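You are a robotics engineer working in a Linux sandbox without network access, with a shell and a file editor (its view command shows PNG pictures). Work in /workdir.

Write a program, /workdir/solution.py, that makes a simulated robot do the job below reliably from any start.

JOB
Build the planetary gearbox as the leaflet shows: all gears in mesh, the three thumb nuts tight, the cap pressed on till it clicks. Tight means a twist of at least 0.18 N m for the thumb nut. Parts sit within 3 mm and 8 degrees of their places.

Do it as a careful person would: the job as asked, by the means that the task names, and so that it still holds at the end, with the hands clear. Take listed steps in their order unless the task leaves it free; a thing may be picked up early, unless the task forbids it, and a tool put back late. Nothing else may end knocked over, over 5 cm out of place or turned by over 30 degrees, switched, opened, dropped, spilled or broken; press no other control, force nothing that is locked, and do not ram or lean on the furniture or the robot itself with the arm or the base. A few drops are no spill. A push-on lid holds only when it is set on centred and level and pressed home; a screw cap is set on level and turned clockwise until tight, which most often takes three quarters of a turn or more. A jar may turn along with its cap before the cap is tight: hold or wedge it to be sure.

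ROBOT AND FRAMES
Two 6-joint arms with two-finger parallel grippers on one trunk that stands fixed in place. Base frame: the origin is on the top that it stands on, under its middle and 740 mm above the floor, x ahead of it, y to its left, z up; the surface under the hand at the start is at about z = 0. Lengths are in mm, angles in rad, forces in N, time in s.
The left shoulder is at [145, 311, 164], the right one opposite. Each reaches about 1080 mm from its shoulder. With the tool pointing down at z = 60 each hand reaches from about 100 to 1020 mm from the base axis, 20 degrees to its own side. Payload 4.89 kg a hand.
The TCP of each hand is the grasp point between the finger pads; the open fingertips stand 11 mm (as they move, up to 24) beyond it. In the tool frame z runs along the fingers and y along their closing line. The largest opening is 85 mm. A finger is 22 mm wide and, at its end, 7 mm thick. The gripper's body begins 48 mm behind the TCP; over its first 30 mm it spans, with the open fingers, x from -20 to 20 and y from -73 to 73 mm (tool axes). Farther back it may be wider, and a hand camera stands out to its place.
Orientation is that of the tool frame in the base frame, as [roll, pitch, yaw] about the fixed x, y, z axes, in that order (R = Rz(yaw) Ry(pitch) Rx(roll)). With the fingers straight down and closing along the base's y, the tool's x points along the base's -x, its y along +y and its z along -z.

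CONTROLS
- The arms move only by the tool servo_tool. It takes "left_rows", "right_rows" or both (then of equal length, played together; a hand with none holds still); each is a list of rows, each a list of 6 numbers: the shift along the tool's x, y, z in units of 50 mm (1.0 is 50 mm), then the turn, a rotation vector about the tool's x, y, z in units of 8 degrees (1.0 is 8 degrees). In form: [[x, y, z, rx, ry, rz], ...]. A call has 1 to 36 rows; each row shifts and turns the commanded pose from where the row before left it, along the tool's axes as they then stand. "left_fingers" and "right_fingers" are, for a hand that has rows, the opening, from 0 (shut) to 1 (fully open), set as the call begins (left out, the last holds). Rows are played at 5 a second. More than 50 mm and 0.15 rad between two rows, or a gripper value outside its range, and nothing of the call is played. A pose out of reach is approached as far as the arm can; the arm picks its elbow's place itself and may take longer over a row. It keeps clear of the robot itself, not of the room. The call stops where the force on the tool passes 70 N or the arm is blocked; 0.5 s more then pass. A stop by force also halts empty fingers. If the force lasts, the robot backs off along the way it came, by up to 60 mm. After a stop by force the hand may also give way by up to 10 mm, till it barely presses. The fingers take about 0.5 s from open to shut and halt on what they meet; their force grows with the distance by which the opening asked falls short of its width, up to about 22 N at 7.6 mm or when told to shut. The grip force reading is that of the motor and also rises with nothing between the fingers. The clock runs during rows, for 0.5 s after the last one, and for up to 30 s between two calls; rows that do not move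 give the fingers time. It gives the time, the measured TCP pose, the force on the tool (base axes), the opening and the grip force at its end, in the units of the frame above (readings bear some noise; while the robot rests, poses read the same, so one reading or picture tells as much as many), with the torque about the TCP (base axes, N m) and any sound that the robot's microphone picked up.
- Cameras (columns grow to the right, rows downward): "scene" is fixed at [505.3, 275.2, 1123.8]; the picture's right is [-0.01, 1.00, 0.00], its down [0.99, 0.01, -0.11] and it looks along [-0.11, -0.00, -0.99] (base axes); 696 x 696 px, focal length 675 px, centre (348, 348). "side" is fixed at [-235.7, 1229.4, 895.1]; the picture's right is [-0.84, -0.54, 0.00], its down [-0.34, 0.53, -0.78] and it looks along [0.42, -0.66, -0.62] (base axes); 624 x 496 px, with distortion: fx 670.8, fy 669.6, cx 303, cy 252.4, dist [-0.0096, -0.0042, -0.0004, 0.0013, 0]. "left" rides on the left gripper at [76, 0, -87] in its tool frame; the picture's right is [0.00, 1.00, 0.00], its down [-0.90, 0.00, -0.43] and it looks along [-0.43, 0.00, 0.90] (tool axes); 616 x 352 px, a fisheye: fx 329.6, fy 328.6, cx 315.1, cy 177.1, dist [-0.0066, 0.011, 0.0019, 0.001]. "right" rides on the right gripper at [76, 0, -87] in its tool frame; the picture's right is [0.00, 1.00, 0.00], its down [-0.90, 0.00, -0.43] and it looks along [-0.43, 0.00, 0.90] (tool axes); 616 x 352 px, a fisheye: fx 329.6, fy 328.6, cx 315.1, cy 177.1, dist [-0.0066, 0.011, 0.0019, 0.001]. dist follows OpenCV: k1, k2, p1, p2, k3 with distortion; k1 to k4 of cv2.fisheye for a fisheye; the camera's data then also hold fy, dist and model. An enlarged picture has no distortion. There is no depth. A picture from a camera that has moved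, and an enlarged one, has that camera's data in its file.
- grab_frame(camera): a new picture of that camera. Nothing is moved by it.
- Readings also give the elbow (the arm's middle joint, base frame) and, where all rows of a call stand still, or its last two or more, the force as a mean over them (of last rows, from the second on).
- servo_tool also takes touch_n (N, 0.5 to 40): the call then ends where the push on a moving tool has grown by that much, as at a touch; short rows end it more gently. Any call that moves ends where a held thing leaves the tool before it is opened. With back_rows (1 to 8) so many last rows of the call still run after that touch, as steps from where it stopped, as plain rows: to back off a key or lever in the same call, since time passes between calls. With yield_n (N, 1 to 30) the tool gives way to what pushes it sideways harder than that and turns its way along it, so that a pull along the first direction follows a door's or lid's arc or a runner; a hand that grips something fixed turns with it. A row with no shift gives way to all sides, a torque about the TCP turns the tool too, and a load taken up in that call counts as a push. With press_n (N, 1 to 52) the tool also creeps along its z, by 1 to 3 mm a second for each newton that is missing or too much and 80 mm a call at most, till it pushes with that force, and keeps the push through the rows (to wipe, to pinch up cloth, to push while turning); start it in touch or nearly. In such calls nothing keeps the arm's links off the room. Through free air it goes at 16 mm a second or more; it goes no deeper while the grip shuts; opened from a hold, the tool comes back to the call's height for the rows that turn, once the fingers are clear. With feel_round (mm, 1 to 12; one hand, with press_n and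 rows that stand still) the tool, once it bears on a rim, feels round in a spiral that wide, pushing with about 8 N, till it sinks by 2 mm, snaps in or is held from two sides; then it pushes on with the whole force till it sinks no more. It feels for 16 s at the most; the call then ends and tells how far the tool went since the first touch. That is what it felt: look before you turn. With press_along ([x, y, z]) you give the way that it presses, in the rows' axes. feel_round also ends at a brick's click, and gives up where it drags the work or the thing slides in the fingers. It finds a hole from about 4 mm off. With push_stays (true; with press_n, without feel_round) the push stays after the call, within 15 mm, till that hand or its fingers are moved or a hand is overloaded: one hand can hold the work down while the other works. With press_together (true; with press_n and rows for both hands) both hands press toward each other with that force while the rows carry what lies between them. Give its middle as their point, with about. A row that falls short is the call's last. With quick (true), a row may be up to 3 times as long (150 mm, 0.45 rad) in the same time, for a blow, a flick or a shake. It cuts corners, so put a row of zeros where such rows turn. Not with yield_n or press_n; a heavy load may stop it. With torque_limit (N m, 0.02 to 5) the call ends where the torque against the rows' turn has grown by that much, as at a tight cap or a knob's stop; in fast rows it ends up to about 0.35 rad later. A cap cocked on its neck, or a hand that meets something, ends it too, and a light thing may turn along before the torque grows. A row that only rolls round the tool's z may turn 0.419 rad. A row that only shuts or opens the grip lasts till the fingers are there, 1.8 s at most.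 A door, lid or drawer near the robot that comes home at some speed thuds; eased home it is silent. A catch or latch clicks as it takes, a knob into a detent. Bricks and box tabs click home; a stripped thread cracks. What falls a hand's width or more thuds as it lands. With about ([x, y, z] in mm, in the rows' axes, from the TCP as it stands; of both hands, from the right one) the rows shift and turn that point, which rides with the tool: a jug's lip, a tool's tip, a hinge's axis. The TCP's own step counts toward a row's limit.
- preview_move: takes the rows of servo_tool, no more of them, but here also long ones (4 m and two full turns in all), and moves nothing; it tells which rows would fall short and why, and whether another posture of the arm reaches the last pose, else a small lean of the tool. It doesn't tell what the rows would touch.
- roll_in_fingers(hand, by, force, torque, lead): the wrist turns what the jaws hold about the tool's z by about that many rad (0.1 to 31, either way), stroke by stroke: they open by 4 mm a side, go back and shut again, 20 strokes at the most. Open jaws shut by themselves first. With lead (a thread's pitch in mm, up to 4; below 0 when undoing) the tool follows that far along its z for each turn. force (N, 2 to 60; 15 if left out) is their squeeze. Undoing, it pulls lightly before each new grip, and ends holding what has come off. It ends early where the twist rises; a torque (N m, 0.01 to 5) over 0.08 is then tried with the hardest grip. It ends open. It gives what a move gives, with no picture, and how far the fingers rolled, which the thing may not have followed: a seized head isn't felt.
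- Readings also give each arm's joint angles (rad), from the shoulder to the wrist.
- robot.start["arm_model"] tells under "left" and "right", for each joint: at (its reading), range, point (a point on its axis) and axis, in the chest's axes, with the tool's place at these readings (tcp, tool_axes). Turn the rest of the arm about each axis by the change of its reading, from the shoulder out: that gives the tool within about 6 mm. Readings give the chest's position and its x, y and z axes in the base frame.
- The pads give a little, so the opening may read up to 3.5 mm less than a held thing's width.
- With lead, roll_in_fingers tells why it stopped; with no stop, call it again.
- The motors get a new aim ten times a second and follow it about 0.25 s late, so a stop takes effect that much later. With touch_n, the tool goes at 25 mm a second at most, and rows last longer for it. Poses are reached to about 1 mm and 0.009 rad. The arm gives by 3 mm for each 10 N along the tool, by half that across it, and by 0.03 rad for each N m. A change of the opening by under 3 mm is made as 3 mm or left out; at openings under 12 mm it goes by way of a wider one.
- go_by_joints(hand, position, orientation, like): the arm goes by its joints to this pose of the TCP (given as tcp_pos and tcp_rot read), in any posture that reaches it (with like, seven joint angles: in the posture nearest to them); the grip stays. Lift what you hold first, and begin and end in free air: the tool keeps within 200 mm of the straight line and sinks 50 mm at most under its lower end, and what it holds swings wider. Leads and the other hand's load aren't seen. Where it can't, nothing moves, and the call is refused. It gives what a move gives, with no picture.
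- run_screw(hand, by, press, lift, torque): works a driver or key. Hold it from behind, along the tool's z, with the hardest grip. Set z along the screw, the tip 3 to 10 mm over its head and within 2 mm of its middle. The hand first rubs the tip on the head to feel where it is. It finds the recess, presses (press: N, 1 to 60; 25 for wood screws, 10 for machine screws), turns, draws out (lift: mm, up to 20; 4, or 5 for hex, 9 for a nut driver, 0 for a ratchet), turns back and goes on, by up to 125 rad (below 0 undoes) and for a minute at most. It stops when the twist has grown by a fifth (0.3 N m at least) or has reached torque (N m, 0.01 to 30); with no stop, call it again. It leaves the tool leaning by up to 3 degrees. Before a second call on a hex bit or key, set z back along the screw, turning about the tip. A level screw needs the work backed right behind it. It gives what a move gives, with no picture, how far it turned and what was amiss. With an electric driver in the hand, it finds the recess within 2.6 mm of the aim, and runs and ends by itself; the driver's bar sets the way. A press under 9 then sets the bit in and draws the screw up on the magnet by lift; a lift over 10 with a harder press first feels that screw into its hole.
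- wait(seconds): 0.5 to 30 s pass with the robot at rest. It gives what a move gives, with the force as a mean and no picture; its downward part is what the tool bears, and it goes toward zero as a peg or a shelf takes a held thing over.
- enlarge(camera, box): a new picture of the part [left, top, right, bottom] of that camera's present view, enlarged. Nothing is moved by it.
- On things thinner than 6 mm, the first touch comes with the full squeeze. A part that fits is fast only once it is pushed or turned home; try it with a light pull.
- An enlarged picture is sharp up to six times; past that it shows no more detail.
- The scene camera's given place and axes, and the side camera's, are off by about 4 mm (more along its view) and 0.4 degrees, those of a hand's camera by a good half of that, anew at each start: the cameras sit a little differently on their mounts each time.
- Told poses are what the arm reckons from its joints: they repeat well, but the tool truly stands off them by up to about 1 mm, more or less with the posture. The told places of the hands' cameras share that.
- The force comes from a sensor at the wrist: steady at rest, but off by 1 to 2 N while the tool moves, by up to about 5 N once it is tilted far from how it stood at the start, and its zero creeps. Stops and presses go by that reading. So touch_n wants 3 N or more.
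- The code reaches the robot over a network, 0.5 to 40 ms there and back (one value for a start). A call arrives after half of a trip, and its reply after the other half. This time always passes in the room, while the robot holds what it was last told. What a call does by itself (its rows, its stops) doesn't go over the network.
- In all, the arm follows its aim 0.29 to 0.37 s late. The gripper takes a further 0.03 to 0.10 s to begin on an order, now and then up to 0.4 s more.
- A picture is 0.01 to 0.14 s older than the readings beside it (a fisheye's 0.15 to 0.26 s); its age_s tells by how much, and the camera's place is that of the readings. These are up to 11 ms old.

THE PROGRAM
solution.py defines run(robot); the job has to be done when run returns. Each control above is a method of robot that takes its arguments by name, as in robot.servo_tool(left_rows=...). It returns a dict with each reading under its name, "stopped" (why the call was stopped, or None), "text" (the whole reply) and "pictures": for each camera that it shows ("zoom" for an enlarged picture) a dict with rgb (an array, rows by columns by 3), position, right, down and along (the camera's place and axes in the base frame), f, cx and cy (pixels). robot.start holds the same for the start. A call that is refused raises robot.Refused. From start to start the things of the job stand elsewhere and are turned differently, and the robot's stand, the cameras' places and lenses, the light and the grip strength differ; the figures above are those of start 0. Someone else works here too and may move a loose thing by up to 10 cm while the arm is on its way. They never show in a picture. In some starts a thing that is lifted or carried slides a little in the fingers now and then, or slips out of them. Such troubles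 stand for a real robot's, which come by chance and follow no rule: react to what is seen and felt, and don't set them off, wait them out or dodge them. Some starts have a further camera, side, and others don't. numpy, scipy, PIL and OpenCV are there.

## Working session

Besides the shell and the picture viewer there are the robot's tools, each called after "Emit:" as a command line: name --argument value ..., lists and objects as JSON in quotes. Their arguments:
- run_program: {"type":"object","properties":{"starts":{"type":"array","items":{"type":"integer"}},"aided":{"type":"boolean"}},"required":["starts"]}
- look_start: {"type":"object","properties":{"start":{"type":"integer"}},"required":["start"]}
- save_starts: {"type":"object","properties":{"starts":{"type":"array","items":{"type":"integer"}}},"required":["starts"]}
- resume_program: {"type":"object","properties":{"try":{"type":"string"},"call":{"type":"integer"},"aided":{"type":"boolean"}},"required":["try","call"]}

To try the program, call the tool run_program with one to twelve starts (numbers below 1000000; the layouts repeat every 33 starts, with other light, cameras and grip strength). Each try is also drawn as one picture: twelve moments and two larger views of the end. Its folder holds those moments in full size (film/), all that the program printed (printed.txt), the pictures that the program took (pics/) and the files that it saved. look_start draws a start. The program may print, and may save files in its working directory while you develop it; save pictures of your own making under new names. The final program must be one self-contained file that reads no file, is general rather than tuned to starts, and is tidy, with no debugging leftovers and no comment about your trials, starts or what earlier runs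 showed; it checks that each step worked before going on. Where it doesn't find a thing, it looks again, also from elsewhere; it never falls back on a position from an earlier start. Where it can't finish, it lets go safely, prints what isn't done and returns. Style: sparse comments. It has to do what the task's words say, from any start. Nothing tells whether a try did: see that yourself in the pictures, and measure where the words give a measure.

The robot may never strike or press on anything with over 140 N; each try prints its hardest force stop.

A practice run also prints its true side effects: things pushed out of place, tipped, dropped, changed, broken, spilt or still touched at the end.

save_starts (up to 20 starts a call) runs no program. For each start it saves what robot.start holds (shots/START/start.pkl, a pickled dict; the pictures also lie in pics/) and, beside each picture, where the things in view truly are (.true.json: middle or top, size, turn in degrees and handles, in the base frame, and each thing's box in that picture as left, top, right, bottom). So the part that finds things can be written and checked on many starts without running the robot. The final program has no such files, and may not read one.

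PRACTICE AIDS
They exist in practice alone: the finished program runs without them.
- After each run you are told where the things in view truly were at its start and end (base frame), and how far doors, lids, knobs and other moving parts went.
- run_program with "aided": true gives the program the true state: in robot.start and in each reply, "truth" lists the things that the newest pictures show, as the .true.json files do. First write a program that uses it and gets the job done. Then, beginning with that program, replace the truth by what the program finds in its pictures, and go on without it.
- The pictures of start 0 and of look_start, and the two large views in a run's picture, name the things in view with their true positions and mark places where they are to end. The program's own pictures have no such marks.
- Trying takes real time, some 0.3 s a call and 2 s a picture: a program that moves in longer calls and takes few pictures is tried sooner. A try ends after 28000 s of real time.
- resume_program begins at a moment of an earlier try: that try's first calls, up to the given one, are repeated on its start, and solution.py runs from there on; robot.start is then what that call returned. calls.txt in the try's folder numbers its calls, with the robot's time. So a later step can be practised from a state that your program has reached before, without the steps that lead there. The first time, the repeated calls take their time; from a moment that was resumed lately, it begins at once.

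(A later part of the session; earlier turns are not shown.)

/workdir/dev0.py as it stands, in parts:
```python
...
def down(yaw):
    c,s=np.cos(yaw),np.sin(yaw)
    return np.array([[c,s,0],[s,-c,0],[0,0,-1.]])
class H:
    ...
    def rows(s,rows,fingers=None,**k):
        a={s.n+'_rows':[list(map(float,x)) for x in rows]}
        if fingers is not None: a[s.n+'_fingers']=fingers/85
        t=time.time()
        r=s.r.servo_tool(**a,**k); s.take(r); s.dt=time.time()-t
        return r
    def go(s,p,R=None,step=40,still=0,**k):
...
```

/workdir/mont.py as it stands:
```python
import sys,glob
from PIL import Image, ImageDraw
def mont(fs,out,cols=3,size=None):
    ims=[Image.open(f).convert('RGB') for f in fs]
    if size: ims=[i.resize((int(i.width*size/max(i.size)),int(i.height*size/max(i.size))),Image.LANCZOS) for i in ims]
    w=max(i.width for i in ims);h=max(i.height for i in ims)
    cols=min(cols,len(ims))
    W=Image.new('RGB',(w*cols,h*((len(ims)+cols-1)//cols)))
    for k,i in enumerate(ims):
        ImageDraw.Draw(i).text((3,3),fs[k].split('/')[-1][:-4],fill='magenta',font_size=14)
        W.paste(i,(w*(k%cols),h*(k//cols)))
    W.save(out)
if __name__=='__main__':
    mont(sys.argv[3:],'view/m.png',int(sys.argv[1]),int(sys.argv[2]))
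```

```bash
cd /workdir; grep -h "^T0" runs/006_start*/printed.txt; grep "^fine" runs/006_start1/printed.txt; for s in 1 2; do grep "^box" runs/006_start$s/printed.txt | head -13 | sed 's/.*\[/[/' | tr '\n' ' '; echo; done
```

```text
T0 1798070707.1421337
T0 1798070707.5514464
T0 1798070708.5643296
fine [0.2 0.  0.  0.  0.  0. ] [  0.2  -0.6 198.9] [-0.09  0.11 -0.02] [0.857, 0.22, 0.0, 1.71, 1.929, 1.571, 0.857]
fine [0.2 0.  0.  0.  0.  0. ] [  0.2  -0.6 198.9] [-0.09  0.11 -0.02] [0.857, 0.22, 0.0, 1.71, 1.929, 1.571, 0.857]
fine [0.2 0.  0.  0.  0.  0. ] [  0.2  -0.6 198.9] [-0.09  0.11 -0.02] [0.857, 0.22, 0.0, 1.71, 1.929, 1.571, 0.857]
fine [0.2 0.  0.  0.  0.  0. ] [  0.2  -0.6 198.9] [-0.09  0.11 -0.02] [0.857, 0.22, 0.0, 1.71, 1.929, 1.571, 0.857]
fine [0.2 0.  0.  0.  0.  0. ] [ -0.4  -0.4 198.8] [-0.09  0.   -0.02] [0.859, 0.22, 0.0, 1.71, 1.929, 1.571, 0.859]
fine [0.2 0.  0.  0.  0.  0. ] [ -0.4  -0.4 198.8] [-0.09  0.11 -0.02] [0.859, 0.22, 0.0, 1.71, 1.929, 1.571, 0.859]
fine [0.  0.2 0.  0.  0.  0. ] [ -0.4  -0.4 198.8] [-0.09  0.   -0.02] [0.859, 0.22, 0.0, 1.71, 1.929, 1.571, 0.859]
fine [0.  0.2 0.  0.  0.  0. ] [ -0.4  -0.4 198.8] [-0.09  0.11 -0.02] [0.859, 0.22, 0.0, 1.71, 1.929, 1.571, 0.859]
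fine [0.  0.2 0.  0.  0.  0. ] [ -0.4  -0.4 198.8] [-0.09  0.11 -0.02] [0.859, 0.22, 0.0, 1.71, 1.929, 1.571, 0.859]
fine [0.  0.2 0.  0.  0.  0. ] [ -0.4  -0.4 198.8] [-0.09  0.11 -0.02] [0.859, 0.22, 0.0, 1.71, 1.929, 1.571, 0.859]
fine [0.  0.2 0.  0.  0.  0. ] [ -0.1   0.4 198.7] [-0.09  0.   -0.02] [0.859, 0.222, 0.0, 1.707, 1.927, 1.571, 0.859]
fine [0.  0.2 0.  0.  0.  0. ] [ -0.1   0.5 198.6] [-0.09  0.11 -0.02] [0.859, 0.222, 0.0, 1.707, 1.927, 1.571, 0.859]
fine [0.  0.  0.  0.1 0.  0. ] [ -0.1   0.5 198.6] [-0.09  0.11 -0.02] [0.859, 0.222, 0.0, 1.707, 1.927, 1.571, 0.859]
fine [0.  0.  0.  0.1 0.  0. ] [ -0.1   0.5 198.6] [-0.09  0.11 -0.02] [0.859, 0.222, 0.0, 1.707, 1.927, 1.571, 0.859]
fine [0.  0.  0.  0.1 0.  0. ] [ -0.1   0.4 198.6] [-0.09  0.   -0.02] [0.859, 0.222, 0.0, 1.707, 1.927, 1.571, 0.859]
fine [0.  0.  0.  0.1 0.  0. ] [ -0.1   0.5 198.6] [-0.61  0.17 -0.03] [0.86, 0.227, 0.0, 1.7, 1.916, 1.574, 0.86]
fine [0.  0.  0.  0.1 0.  0. ] [ -0.1   0.6 198.6] [-0.61  0.17 -0.03] [0.86, 0.227, 0.0, 1.7, 1.916, 1.574, 0.86]
fine [0.  0.  0.  0.1 0.  0. ] [ -0.1   0.5 198.6] [-0.61  0.17 -0.03] [0.86, 0.227, 0.0, 1.7, 1.916, 1.574, 0.86]
fine [0.  0.  0.  0.  0.  0.1] [ -0.1   0.5 198.6] [-0.61  0.17 -0.03] [0.86, 0.227, 0.0, 1.7, 1.916, 1.574, 0.86]
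fine [0.  0.  0.  0.  0.  0.1] [ -0.1   0.5 198.6] [-0.61  0.17 -0.03] [0.86, 0.227, 0.0, 1.7, 1.916, 1.574, 0.86]
fine [0.  0.  0.  0.  0.  0.1] [ -0.1   0.5 198.6] [-0.61  0.17 -0.03] [0.86, 0.227, 0.0, 1.7, 1.916, 1.574, 0.86]
fine [0.  0.  0.  0.  0.  0.1] [ -0.1   0.5 198.6] [-0.61  0.23 -0.49] [0.86, 0.227, 0.0, 1.7, 1.916, 1.574, 0.869]
fine [0.  0.  0.  0.  0.  0.1] [ -0.1   0.5 198.6] [-0.61  0.23 -0.49] [0.86, 0.227, 0.0, 1.7, 1.916, 1.574, 0.869]
fine [0.  0.  0.  0.  0.  0.1] [ -0.1   0.5 198.6] [-0.61  0.23 -0.49] [0.86, 0.227, 0.0, 1.7, 1.916, 1.574, 0.869]
[ 75.6   -1.01 -88.1 ] [ 75.8   -0.71 -88.5 ] [ 75.3   -0.98 -88.  ] [ 75.6   -1.21 -88.2 ] [ 75.7   -1.11 -88.2 ] [ 76.39  -0.72 -88.4 ] [ 76.64   0.2  -88.55] [ 75.87   0.85 -88.25] [ 75.87   1.15 -88.45] [ 76.77  -0.32 -88.47] [ 74.9   -0.48 -88.7 ] [ 74.94   0.48 -88.4 ] [ 75.57  -1.22 -88.45] 
[ 74.9  -0.4 -88.4] [ 74.9   -0.58 -88.5 ] [ 75.    -0.38 -88.5 ] [ 74.63  -0.49 -88.65] [ 75.    -0.72 -88.4 ] [ 75.9   -0.95 -88.35] [ 76.72  -0.2  -88.25] [ 76.68   0.51 -88.45] [ 76.54   0.76 -88.63] [ 76.35  -1.19 -88.49] [ 74.64   0.35 -88.53] [ 75.59   1.   -88.65] [ 75.08  -0.53 -88.75] 
```

```bash
cd /workdir; ls runs/006_start1/pics/*zoom.png | head -30 | tr '\n' ' '; f=($(ls runs/006_start1/pics/*zoom.png)); g=($(ls runs/006_start2/pics/*zoom.png)); python3 mont.py 2 616 ${f[0]} ${g[18]}
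```

```text
runs/006_start1/pics/037_zoom.png runs/006_start1/pics/039_zoom.png runs/006_start1/pics/041_zoom.png runs/006_start1/pics/043_zoom.png runs/006_start1/pics/047_zoom.png runs/006_start1/pics/049_zoom.png runs/006_start1/pics/052_zoom.png runs/006_start1/pics/054_zoom.png runs/006_start1/pics/056_zoom.png runs/006_start1/pics/059_zoom.png runs/006_start1/pics/061_zoom.png runs/006_start1/pics/064_zoom.png runs/006_start1/pics/066_zoom.png runs/006_start1/pics/071_zoom.png runs/006_start1/pics/074_zoom.png runs/006_start1/pics/076_zoom.png runs/006_start1/pics/078_zoom.png runs/006_start1/pics/082_zoom.png runs/006_start1/pics/084_zoom.png runs/006_start1/pics/087_zoom.png runs/006_start1/pics/089_zoom.png runs/006_start1/pics/091_zoom.png runs/006_start1/pics/094_zoom.png runs/006_start1/pics/096_zoom.png runs/006_start1/pics/099_zoom.png runs/006_start1/pics/101_zoom.png 
```

View /workdir/view/m.png

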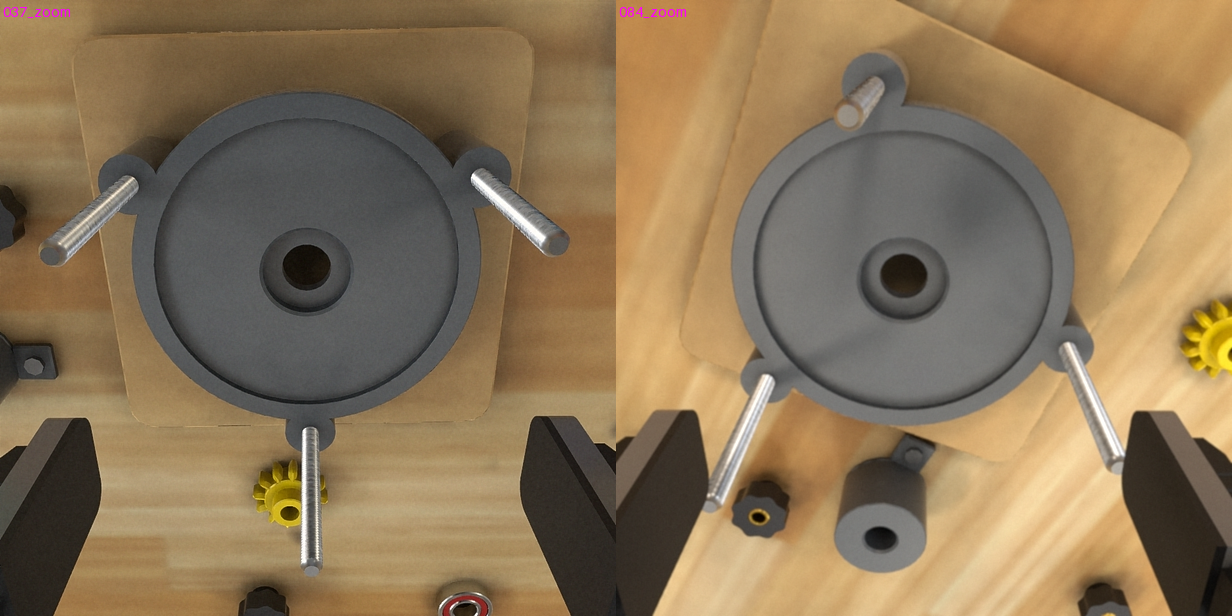

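```bash
cd /workdir; cat > cal0.py <<'EOF'
import pickle, numpy as np, cv2, sys
from scipy.spatial.transform import Rotation as Rot
from scipy.optimize import least_squares
np.set_printoptions(precision=3,suppress=True,linewidth=200)
A0=np.array([[0,1,0],[-.9027,0,-.4302],[-.4302,0,.9027]]); A0/=np.linalg.norm(A0,axis=1)[:,None]
def proj(P,C,A,p,fs=0,fa=0):
    d=(P-C)@A.T
    return np.stack([p['cx']+p['f']*(1+fs)*d[:,0]/d[:,2],p['cy']+p['f']*(1+fs+fa)*d[:,1]/d[:,2]],1)
def edges(img,uv,n,w):
    s=np.arange(-w-1,w+1.01,.5); t=n[:,::-1]*[1,-1]
    pr=0
    for k in (-2,-1,0,1,2):
        q=(uv+k*t)[:,None]+s[None,:,None]*n[:,None]-.5
        pr=pr+cv2.remap(img,q[...,0].astype('f4'),q[...,1].astype('f4'),cv2.INTER_LINEAR)/5
    g=np.linalg.norm(pr[:,2:]-pr[:,:-2],axis=2); s=s[1:-1]
    i=np.argmax(g[:,1:-1],1)+1; r=np.arange(len(i))
    a,b,c=g[r,i-1],g[r,i],g[r,i+1]
    ok=(b>a)&(b>c)&(b>4)
    return s[i]+.25*(a-c)/(a-2*b+c-1e-9),ok
def run(start,hand,mode,B,circ0,free):
    data=[d for d in pickle.load(open(f'runs/006_start{start}/cal.pkl','rb')) if d[0]==hand]
    V=[]
    for n,r,p in data:
        A=np.array([p['right'],p['down'],p['along']]); R=A.T@A0
        C=p['position'] if mode=='told' else np.array(r[n+'_tcp_pos'])+R@[76,0,-87]
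        V.append((C,R,p,cv2.GaussianBlur(p['rgb'].astype('f4'),(0,0),.8)))
    x=np.r_[np.zeros(6),B,0,0,0,0,np.ravel(circ0)]
    th=np.linspace(0,2*np.pi,90,endpoint=False)
    def pts(x,dt=0):
        P=np.concatenate([np.stack([r*np.cos(th+dt),r*np.sin(th+dt),th*0+z-45],1) for r,z in x[12:].reshape(-1,2)])
        return Rot.from_rotvec(np.radians([x[10],x[11],0])).apply(P)+[x[6],x[7],45]
    def pr(x,v,dt=0):
        C,R,p,_=v
        return proj(pts(x,dt),C+R@x[:3],A0@Rot.from_rotvec(np.radians(x[3:6])).as_matrix().T@R.T,p,x[8]/100,x[9]/100)
    for w in (14,10,6,3,2):
        M=[]
        for v in V:
            uv=pr(x,v); t=pr(x,v,1e-3)-uv; t/=np.linalg.norm(t,axis=1)[:,None]; n=t[:,::-1]*[1,-1]
            o,ok=edges(v[3],uv,n,w); M.append((uv+o[:,None]*n,n,ok))
        def res(x): return [np.sum((pr(x,v)-q)*n,1)[ok] for v,(q,n,ok) in zip(V,M)]
        x=least_squares(lambda x:np.r_[np.concatenate(res(x)),x[8:12]*(1 if free and w<7 else 1e3)*np.array([1,1,1,1]),(x[12:]-np.ravel(circ0))*(10 if w>7 else .1)],x,loss='soft_l1',f_scale=w/8).x
    print(start,hand,mode,'mount',x[:6],'B',x[6:8],'f,tilt',x[8:12],'\n   circ',x[12:],'med res',np.round([np.median(abs(r)) for r in res(x)],2))
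for s,B in ((1,(325,91)),(2,(329,64)),(4,(317,18))):
  for h in ('right','left'):
    for mode in ('told','tcp'):
        run(s,h,mode,B,[(54,46),(47.5,46),(8,35)],True)
EOF
python3 cal0.py
```

```text
1 right told mount [-2.303  0.798 31.205 -0.181  0.156  0.339] B [323.962  90.134] f,tilt [ 0.025  1.286 -0.305  2.373] 
   circ [49.654 21.55  48.242 13.673  7.982  5.993] med res [0.19 0.17 0.41 0.39 0.49 0.97 1.05 1.05 1.13 1.05 1.14 1.04 0.33]
1 right tcp mount [-3.525 -1.225  9.424 -0.564  0.448  0.105] B [323.206  90.709] f,tilt [0.302 1.487 0.071 3.056] 
   circ [49.508 42.627 48.077 34.099  7.95  26.481] med res [0.24 0.17 0.44 0.38 0.73 1.21 0.96 1.12 1.3  0.87 0.9  0.99 0.2 ]
1 left told mount [-1.598  1.079 10.225  0.217 -0.022 -0.021] B [319.806  90.781] f,tilt [ 0.281 -0.026 -0.136  0.099] 
   circ [48.953 45.825 47.993 37.314  7.901 29.884] med res [0.29 0.15 0.73 0.67 0.23 0.37 0.56 0.44 0.11 0.29 0.12 0.26 0.54]
1 left tcp mount [-1.649  0.977  5.179  0.231 -0.124 -0.041] B [319.689  90.942] f,tilt [ 0.307  0.067 -0.092  0.031] 
   circ [48.843 52.316 47.913 43.731  7.887 36.313] med res [0.21 0.17 0.17 0.16 0.16 0.18 0.13 0.38 0.23 0.12 0.38 0.29 0.24]
2 right told mount [  1.376   1.019 -15.612  -0.212   0.351  -0.207] B [325.153  62.542] f,tilt [ 0.268 -0.057  0.031 -0.1  ] 
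   circ [55.065 51.964 48.015 62.927  7.939 55.447] med res [0.23 0.36 0.09 0.12 0.18 0.12 0.29 0.37 0.45 0.14 0.31 0.26 0.2 ]
2 right tcp mount [ 1.314  1.617 -5.256 -0.118  0.243 -0.011] B [324.173  63.194] f,tilt [0.073 0.082 0.057 0.019] 
   circ [54.938 51.368 47.959 51.744  7.929 44.265] med res [0.3  0.28 0.35 0.31 0.49 0.09 0.33 0.2  0.36 0.2  0.61 0.24 0.07]
2 left told mount [ -2.784   0.256 -15.627  -0.204   0.56   -0.283] B [326.31   62.769] f,tilt [0.174 2.064 0.273 3.932] 
   circ [50.008 63.86  48.222 56.066  7.9   48.606] med res [0.36 0.18 0.86 0.43 1.12 1.18 1.11 0.87 1.36 0.71 1.33 0.89 0.42]
2 left tcp mount [ -3.477   1.085 -10.663  -0.053   0.839  -0.17 ] B [326.28   62.856] f,tilt [0.838 2.278 0.346 4.482] 
   circ [49.858 58.837 48.194 50.863  7.891 43.586] med res [0.32 0.21 0.51 0.38 1.3  0.91 0.87 0.9  0.94 0.79 1.19 1.07 0.28]
4 right told mount [-3.789  2.023  1.257  0.247  0.602 -0.169] B [313.956  17.498] f,tilt [0.453 1.739 0.09  3.303] 
   circ [49.697 50.783 48.193 43.111  7.976 35.479] med res [0.35 0.14 0.78 0.48 0.6  1.36 1.23 0.89 1.37 0.95 1.08 0.88 0.39]
4 right tcp mount [-0.975  2.751 -0.985  0.204  0.099 -0.049] B [311.979  18.443] f,tilt [-0.024  0.024  0.056  0.024] 
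   circ [54.931 45.784 47.941 46.134  7.913 38.622] med res [0.34 0.12 0.18 0.36 0.33 0.69 0.23 0.21 0.16 0.34 0.3  0.25 0.21]
4 left told mount [  2.51   -0.123 -22.369   0.126  -0.294   0.11 ] B [311.757  17.812] f,tilt [-0.358 -0.026 -0.022  0.051] 
   circ [55.111 64.304 48.159 64.483  7.909 56.955] med res [0.43 0.17 0.15 0.2  0.13 0.4  0.25 0.27 0.16 0.35 0.2  0.12 0.29]
4 left tcp mount [ 1.865 -0.871 -0.034  0.001 -0.21  -0.072] B [311.915  17.988] f,tilt [-0.198 -0.099 -0.002  0.002] 
   circ [55.049 42.744 48.087 42.979  7.893 35.491] med res [0.22 0.17 0.3  0.26 0.1  0.08 0.39 0.29 0.23 0.28 0.36 0.46 0.34]
```

```bash
cd /workdir; sed -i 's/^for s,B in.*/for s,B in ((1,(320,91)),(2,(324,63.3)),(4,(312,18))):/; s/\[(54,46),(47.5,46),(8,35)\]/[(55,45),(48,45),(7.9,37.5)]/; s/np.r_\[np.concatenate(res(x)),/np.r_[np.concatenate(res(x)),x[2]*100,/; s/(14,10,6,3,2)/(10,8,6,3,2)/' cal0.py; python3 cal0.py
```

```text
1 right told mount [ 1.426  0.426 -0.    -0.098 -0.213  0.386] B [319.511  89.241] f,tilt [-0.141  0.108 -0.181  0.203] 
   circ [55.089 45.687 48.157 45.873  7.956 38.304] med res [0.35 0.12 0.13 0.31 0.19 0.45 0.19 0.25 0.55 0.48 0.23 0.45 0.31]
1 right tcp mount [ 0.299 -0.85  -0.    -0.36  -0.08   0.203] B [319.469  90.224] f,tilt [-0.114 -0.053  0.025  0.098] 
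   circ [54.855 44.994 47.92  45.253  7.916 37.73 ] med res [0.19 0.26 0.15 0.12 0.13 0.13 0.16 0.17 0.47 0.22 0.12 0.5  0.32]
1 left told mount [-1.513  1.217  0.     0.252 -0.007 -0.007] B [319.785  90.744] f,tilt [ 0.537 -0.115  0.014  0.079] 
   circ [54.848 47.105 47.967 47.235  7.895 39.837] med res [0.25 0.18 0.69 0.46 0.24 0.37 0.72 0.4  0.13 0.21 0.14 0.31 0.6 ]
1 left tcp mount [-1.543  0.995  0.     0.234 -0.13  -0.034] B [319.674  90.922] f,tilt [0.432 0.02  0.034 0.019] 
   circ [54.828 48.531 47.917 48.739  7.886 41.335] med res [0.2  0.17 0.19 0.15 0.19 0.16 0.16 0.38 0.21 0.1  0.31 0.31 0.24]
2 right told mount [ 1.084  1.085 -0.    -0.201  0.357 -0.203] B [325.144  62.535] f,tilt [-0.029 -0.054  0.042 -0.089] 
   circ [55.082 36.933 48.003 47.876  7.938 40.367] med res [0.3  0.29 0.1  0.13 0.2  0.15 0.27 0.36 0.54 0.3  0.33 0.24 0.24]
2 right tcp mount [ 1.244  1.62  -0.    -0.118  0.251 -0.015] B [324.179  63.188] f,tilt [0.026 0.08  0.062 0.02 ] 
   circ [54.942 46.168 47.961 46.548  7.93  39.065] med res [0.35 0.25 0.3  0.26 0.52 0.11 0.31 0.2  0.39 0.23 0.6  0.25 0.08]
2 left told mount [ 0.876  1.997 -0.     0.036 -0.018 -0.141] B [323.968  63.359] f,tilt [-0.236 -0.056 -0.058 -0.054] 
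   circ [54.985 42.069 48.021 42.321  7.851 34.94 ] med res [0.61 0.19 0.22 0.18 0.19 0.29 0.23 0.22 0.24 0.15 0.24 0.23 0.66]
2 left tcp mount [ 0.412  2.243 -0.     0.102  0.033 -0.131] B [323.653  63.394] f,tilt [-0.231 -0.118 -0.003 -0.02 ] 
   circ [54.997 43.059 48.052 43.255  7.854 35.887] med res [0.37 0.34 0.12 0.19 0.55 0.13 0.33 0.26 0.13 0.54 0.43 0.64 0.15]
4 right told mount [-0.777  2.711 -0.     0.21   0.192 -0.166] B [311.025  18.307] f,tilt [0.053 0.015 0.034 0.028] 
   circ [55.031 45.495 48.012 45.877  7.917 38.391] med res [0.41 0.22 0.41 0.23 0.28 0.41 0.36 0.22 0.39 0.32 0.24 0.2  0.5 ]
4 right tcp mount [-0.952  2.752 -0.     0.203  0.097 -0.044] B [311.974  18.442] f,tilt [-0.004  0.022  0.056  0.01 ] 
   circ [54.935 44.76  47.94  45.122  7.913 37.612] med res [0.33 0.11 0.18 0.36 0.31 0.69 0.23 0.2  0.15 0.35 0.3  0.25 0.22]
4 left told mount [ 2.309 -0.275 -0.     0.097 -0.355  0.1  ] B [311.759  17.812] f,tilt [-0.849 -0.053 -0.033  0.066] 
   circ [55.131 42.943 48.193 43.071  7.916 35.477] med res [0.39 0.21 0.17 0.13 0.18 0.44 0.43 0.22 0.16 0.58 0.18 0.33 0.42]
4 left tcp mount [ 1.849 -0.871 -0.     0.002 -0.21  -0.074] B [311.915  17.987] f,tilt [-0.213 -0.098 -0.001  0.003] 
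   circ [55.05  42.736 48.086 42.974  7.893 35.482] med res [0.23 0.17 0.31 0.26 0.1  0.08 0.4  0.29 0.23 0.28 0.36 0.46 0.35]
```

```bash
cd /workdir
cat dev0.py > solution.py; cat >> solution.py <<'EOF'
import sys
def run(robot):
    sys.stdout=open('log.txt','w')
    np.set_printoptions(precision=2,suppress=True,linewidth=200)
    sc=robot.start['pictures']['scene']
    def back(u,v,z):
        d=sc['along']+sc['right']*(u-sc['cx'])/sc['f']+sc['down']*(v-sc['cy'])/sc['f']
        return sc['position']+d*(z-sc['position'][2])/d[2]
    B=np.array([319.6,90.6,0.])
    parts={'base':((319.6,90.6,60),85),'pocket':((319.6,90.6,40),22),'post':((380,91.6,100),18),'oc':((119,181,24),48),'mc':((173,-52,20),48),'planet':((306,-99,9),22),'sun':((159,-150,28),33),'crank':((592,-141,16),35),
      'nut':(back(506,308,6),18),'cap':(back(502,346,6),15),'holder':(back(411,327,20),40),'ring':((255,263,12),82),'lid':((429,353,8),82),'boss':((429,353,8),32),'bearing':((519,172,4),20)}
    data=[]
    hs={n:H(robot,n) for n in ('left','right')}
    def shot(h,name):
        X,rad=parts[name]
        cam=h.p+h.R@[76,0,-87]; d=h.R.T@(np.array(X)-cam)
        x=d[1]; y=d@[-.9027,0,-.4302]; w=d@[-.4302,0,.9027]
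        rr=np.hypot(x,y); th=np.arctan2(rr,w); u=315+329*th*x/rr; v=177+329*th*y/rr
        hb=329*np.arctan(rad/np.linalg.norm(d))
        hv=min(hb,v,352-v); hu=min(hb,u,616-u)
        if min(hu,hv)<1: print('out',name,u,v); return
        try: p=robot.enlarge(camera=h.n,box=[u-hu,v-hv,u+hu,v+hv])['pictures']['zoom']
        except robot.Refused as e: print('refused',e); return
        print('box',name,u,v,hu,hv,p['f'],p['cx'],p['cy'])
        data.append((h.n,{k:v for k,v in h.last.items() if k!='pictures'},p,name))
    for n,h in hs.items():
        h.go([h.p[0],h.p[1],400]); h.go([400,450*(1 if n=='left' else -1),400])
    rng=np.random.default_rng(0)
    for n in ('right','left'):
        h=hs[n]; sg=1 if n=='right' else -1
        h.go(B+[0,0,200])
        for yaw,z,tx,ty in [(0,140,0,0),(0,220,0,0),(0,160,20,0),(0,160,-20,0),(0,160,0,20),(90,140,0,0),(180,140,0,0)]:
            h.go(B+[0,0,z],down(np.pi+sg*np.radians(yaw))@Rot.from_rotvec(np.radians([tx,ty,0])).as_matrix(),still=2); shot(h,'base')
        h.go(B+[0,0,160],down(np.pi+sg*np.pi/2)); h.go(B+[0,0,160],down(np.pi),fingers=0)
        for dy in (30,):
            h.go(B+[0,dy,80]); r=h.rows([[0,0,1/50,0,0,0]]*25,touch_n=4); print('touch',r['text'])
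        h.go(B+[0,0,160],fingers=85)
        def at(x,y,names,z=150):
            h.go([x,y,z],down(np.pi),still=2)
            for k in names.split(): shot(h,k)
        if n=='right':
            at(390,90,'pocket planet nut cap post')
            at(260,90,'pocket post mc sun planet nut cap oc ring')
            at(240,-52,'mc sun oc planet nut cap holder pocket')
            at(230,-150,'sun mc oc nut cap')
            at(375,-99,'planet holder post')
            at(370,-185,'cap')
            at(430,-215,'nut crank')
            at(520,-250,'crank')
            at(650,-280,'crank')
            at(650,-240,'crank',z=330)
            h.go([420,-250,330]); h.go([420,-330,150],fingers=0)
            for w in (0,20,40,85):
                h.go([420,-330,35],fingers=w); r=h.rows([[0,0,1.5/50,0,0,0]]*25,touch_n=4); print('table',w,h.w,h.p,h.F)
            h.go([420,-330,150])
            for st,n_ in ((2.2,2),(3,2),(5,2),(8,2),(3,1),(6,1)):
                E=[]
                for i in range(6):
                    d=rng.normal(size=2)*.6
                    r=h.rows([[d[0]/50,d[1]/50,-st*n_/50,0,0,0]]+[[0,0,st/50,0,0,0]]*n_)
                    acc=h.R@[d[0],d[1],0]+(acc if i else 0); E.append(h.p-acc)
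                print('settle',st,n_,np.std(E,0),(np.array(E)-np.mean(E,0)).T)
        else:
            at(325,263,'ring lid boss bearing')
            at(440,200,'bearing lid boss')
            at(495,360,'lid boss bearing')
            at(320,420,'ring')
            at(320,130,'ring')
            at(190,130,'oc')
            h.go([320,130,200])
        h.go([400,450*(1 if n=='left' else -1),400])
    pickle.dump(data,open('cal.pkl','wb'))
    sys.stdout.flush()
EOF
```

```text
(no output)
```

Emit:
run_program --starts '[1]' --aided true

```text
start 1: the program ran to its end; ended at 177 s after 157 calls; force stops 0; side effects: none; picture: runs/007_start1/film.png
truly, at the start (base frame, mm): gearbox base middle [325.0, 91.0, 54.0], turned -89.0 degrees; ring gear middle [255.0, 263.0, 12.0], turned -93.0 degrees; ring gear middle [258.0, 452.0, 12.0], turned -27.0 degrees; output carrier middle [119.0, 181.0, 24.0], turned -164.0 degrees; middle carrier middle [173.0, -52.0, 20.0], turned -150.0 degrees; planet gear middle [369.0, -137.0, 9.0], turned 149.0 degrees; planet gear middle [444.0, 83.0, 9.0], turned 175.0 degrees; planet gear middle [470.0, -140.0, 9.0], turned -58.0 degrees; planet gear middle [440.0, -260.0, 9.0], turned 110.0 degrees; planet gear middle [280.0, -264.0, 9.0], turned -44.0 degrees; planet gear middle [306.0, -99.0, 9.0], turned -163.0 degrees; sun gear middle [159.0, -150.0, 28.0], turned -136.0 degrees; gearbox lid middle [429.0, 353.0, 8.0], turned -7.0 degrees; ball bearing middle [560.0, 377.0, 4.0], turned -59.0 degrees; ball bearing middle [519.0, 172.0, 4.0], turned -17.0 degrees; gearbox crank middle [592.0, -141.0, 16.0], turned -73.0 degrees
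truly, at the end (base frame, mm): gearbox base middle [325.0, 91.0, 54.0], turned -89.0 degrees; ring gear middle [255.0, 263.0, 12.0], turned -93.0 degrees; ring gear middle [258.0, 452.0, 12.0], turned -27.0 degrees; output carrier middle [119.0, 181.0, 24.0], turned -164.0 degrees; middle carrier middle [173.0, -52.0, 20.0], turned -150.0 degrees; planet gear middle [369.0, -137.0, 9.0], turned 149.0 degrees; planet gear middle [444.0, 83.0, 9.0], turned 175.0 degrees; planet gear middle [470.0, -140.0, 9.0], turned -58.0 degrees; planet gear middle [440.0, -260.0, 9.0], turned 110.0 degrees; planet gear middle [280.0, -264.0, 9.0], turned -44.0 degrees; planet gear middle [306.0, -99.0, 9.0], turned -163.0 degrees; sun gear middle [159.0, -150.0, 28.0], turned -136.0 degrees; gearbox lid middle [429.0, 353.0, 8.0], turned -7.0 degrees; ball bearing middle [560.0, 377.0, 4.0], turned -59.0 degrees; ball bearing middle [519.0, 172.0, 4.0], turned -17.0 degrees; gearbox crank middle [592.0, -141.0, 16.0], turned -73.0 degrees
```

```bash
cd /workdir; L=runs/007_start1/log.txt; grep -A7 "^touch" $L | grep -v "^go\|elbow\|joint"; grep "^table\|^out\|^refus" $L; grep -A2 "^settle" $L; grep "^go" $L | grep -v "None$"
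```

```text
touch clock: 38.1
left_tcp_pos: [400.3, 449.9, 400.1]
left_tcp_rot: [-3.141, 0.0, -3.141]
left_force: [0.9, -0.1, 0.1]
left_ft_torque: [0.02, 0.13, 0.0]
left_width: 85.1
left_grip_force: 0.0
--
touch clock: 158.1
left_tcp_pos: [319.1, 120.4, 67.7]
left_tcp_rot: [3.138, 0.002, -3.142]
left_force: [0.4, -0.1, 0.7]
left_ft_torque: [-0.03, 0.06, 0.03]
left_width: 0.0
left_grip_force: 34.3
out oc 453.72041577497475 -52.889817886172835
out oc 654.4443867118787 49.412077251720305
table 0 0.0 [ 420.6 -330.7   23.5] [ 0.  -0.3  1.8]
table 20 20.1 [ 419.9 -329.8   23.7] [0.  0.5 1. ]
table 40 39.9 [ 419.8 -330.1   22.2] [0.2 0.2 0.9]
table 85 85.1 [ 420.4 -330.2   10.6] [-0.1  0.7  1.6]
settle 2.2 2 [0.34 0.23 0.14] [[-0.13  0.06  0.54  0.32 -0.4  -0.38]
 [ 0.22  0.15 -0.36  0.27 -0.07 -0.2 ]
 [ 0.07  0.07  0.17  0.06 -0.23 -0.13]]
settle 3 2 [0.19 0.27 0.31] [[ 0.19 -0.25 -0.08  0.17  0.19 -0.21]
 [ 0.04  0.38  0.27 -0.15 -0.17 -0.38]
 [-0.11 -0.3   0.2  -0.4   0.5   0.1 ]]
settle 5 2 [0.3  0.24 0.12] [[ 0.02  0.07  0.6  -0.11 -0.3  -0.28]
 [-0.16  0.49 -0.14 -0.01 -0.24  0.05]
 [ 0.21 -0.09  0.02 -0.18  0.02  0.02]]
settle 8 2 [0.2  0.13 0.21] [[-0.19 -0.12  0.32  0.03  0.19 -0.24]
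 [ 0.07  0.17 -0.13 -0.2  -0.02  0.11]
 [-0.23 -0.03  0.37  0.07 -0.23  0.06]]
settle 3 1 [0.25 0.29 0.2 ] [[-0.26 -0.04 -0.05  0.18  0.44 -0.27]
 [-0.5   0.22 -0.17  0.29 -0.12  0.27]
 [ 0.36 -0.14  0.06 -0.13  0.07 -0.23]]
settle 6 1 [0.19 0.3  0.1 ] [[-0.26  0.19  0.28  0.03 -0.09 -0.16]
 [ 0.62 -0.18 -0.02 -0.12  0.   -0.31]
 [-0.11 -0.01 -0.02 -0.12  0.08  0.18]]
```

```bash
cd /workdir; L=runs/007_start1/log.txt; grep -A22 "^touch" $L | grep "right_tcp\|right_force\|stop\|touch\|ended" | head -8; python3 -c "
import pickle,numpy as np,glob
Q=[]
for f in glob.glob('runs/00[67]*/cal.pkl'):
    for d in pickle.load(open(f,'rb')):
        if d[0]=='right': Q.append(tuple(d[1]['right_joint angles']))
Q=np.array(list(set(Q)));print(len(Q))
st=np.linspace(.0011,.004,30000)
for j in (0,1,3,4,6):
    a=abs(np.exp(2j*np.pi*Q[:,j,None]/st).mean(0));print(j,st[a.argmax()],a.max())
"
```

```text
touch clock: 38.1
right_tcp_pos: [320.3, 120.6, 67.3]
right_tcp_rot: [-3.14, 0.0, -3.136]
right_force: [0.4, -0.1, 1.1]
stopped in row 17 (right hand): the force on the tool changed by as much as was asked; the commanded pose now lies on the row's line, as far along as the tool got
touch clock: 158.1
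right_tcp_pos: [399.8, -449.0, 399.8]
right_tcp_rot: [-3.141, -0.007, 3.142]
56
0 0.0017458515283842796 0.5871917044945221
1 0.0023419180639354647 0.5508678151537805
3 0.002341048034934498 0.5268372412889167
4 0.0023425947531584383 0.5686782351550402
6 0.0023417247241574717 0.6554000710510363
```

```bash
cd /workdir; python3 -c "
import pickle,numpy as np,glob
for h in ('left','right'):
  Q=[]
  for f in glob.glob('runs/00[67]*/cal.pkl'):
    for d in pickle.load(open(f,'rb')):
        if d[0]==h: Q.append(tuple(d[1][h+'_joint angles']))
  Q=np.array(list(set(Q)))
  for j in (0,1,3,4,5,6):
    q=np.unique(Q[:,j]); st=np.linspace(.0011,.004,60000)
    a=abs(np.exp(2j*np.pi*q[:,None]/st).mean(0));print(h,j,len(q),st[a.argmax()].round(6),a.max().round(2),[np.exp(2j*np.pi*q/s).mean().round(2) for s in (np.radians(.1),2*np.pi/4096)])
"
```

```text
left 0 34 0.002341 0.55 [np.complex128(0.52+0.14j), np.complex128(-0.03-0.03j)]
left 1 34 0.002341 0.51 [np.complex128(0.5-0.12j), np.complex128(0.03-0.11j)]
left 3 35 0.002342 0.6 [np.complex128(0.6-0.08j), np.complex128(-0.02+0.18j)]
left 4 28 0.001745 0.53 [np.complex128(0.52+0.13j), np.complex128(-0.11+0.01j)]
left 5 13 0.002344 0.71 [np.complex128(0.61+0.24j), np.complex128(-0.15+0.08j)]
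left 6 48 0.002342 0.6 [np.complex128(0.6+0.05j), np.complex128(-0.03-0.11j)]
right 0 31 0.002341 0.64 [np.complex128(0.61+0.11j), np.complex128(-0.01-0.11j)]
right 1 39 0.002342 0.53 [np.complex128(0.52-0.09j), np.complex128(-0.19+0.06j)]
right 3 43 0.002342 0.59 [np.complex128(0.58-0.09j), np.complex128(0.1-0.09j)]
right 4 42 0.001745 0.56 [np.complex128(0.55+0.05j), np.complex128(-0.11+0.13j)]
right 5 10 0.002257 0.75 [np.complex128(0.61+0.13j), np.complex128(-0.03+0.13j)]
right 6 51 0.002342 0.66 [np.complex128(0.64+0.13j), np.complex128(-0.1-0.09j)]
```

```bash
cd /workdir
python3 -c "
import pickle,numpy as np
from PIL import Image,ImageDraw
D=pickle.load(open('runs/007_start1/cal.pkl','rb'))
by={}
for i,d in enumerate(D): by.setdefault(d[3],[]).append(i)
print(by)
sel=[by['pocket'][1],by['post'][1],by['planet'][1],by['sun'][0],by['mc'][0],by['oc'][0],by['nut'][1],by['cap'][1],by['crank'][0],by['ring'][0],by['boss'][0],by['bearing'][0]]
W=Image.new('RGB',(480*4,480*3))
for k,i in enumerate(sel):
    im=Image.fromarray(D[i][2]['rgb']).resize((480,480),Image.LANCZOS); ImageDraw.Draw(im).text((3,3),str(i),fill='magenta',font_size=16);W.paste(im,(480*(k%4),480*(k//4)))
W.save('view/m.png')
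"
```

```text
{'base': [0, 1, 2, 3, 4, 5, 6, 41, 42, 43, 44, 45, 46, 47], 'pocket': [7, 12, 27], 'planet': [8, 16, 23, 32], 'nut': [9, 17, 24, 30, 36], 'cap': [10, 18, 25, 31, 35], 'post': [11, 13, 34], 'mc': [14, 20, 29], 'sun': [15, 21, 28], 'ring': [19, 48, 58, 59], 'oc': [22, 60], 'holder': [26, 33], 'crank': [37, 38, 39, 40], 'lid': [49, 53, 55], 'boss': [50, 54, 56], 'bearing': [51, 52, 57]}
```

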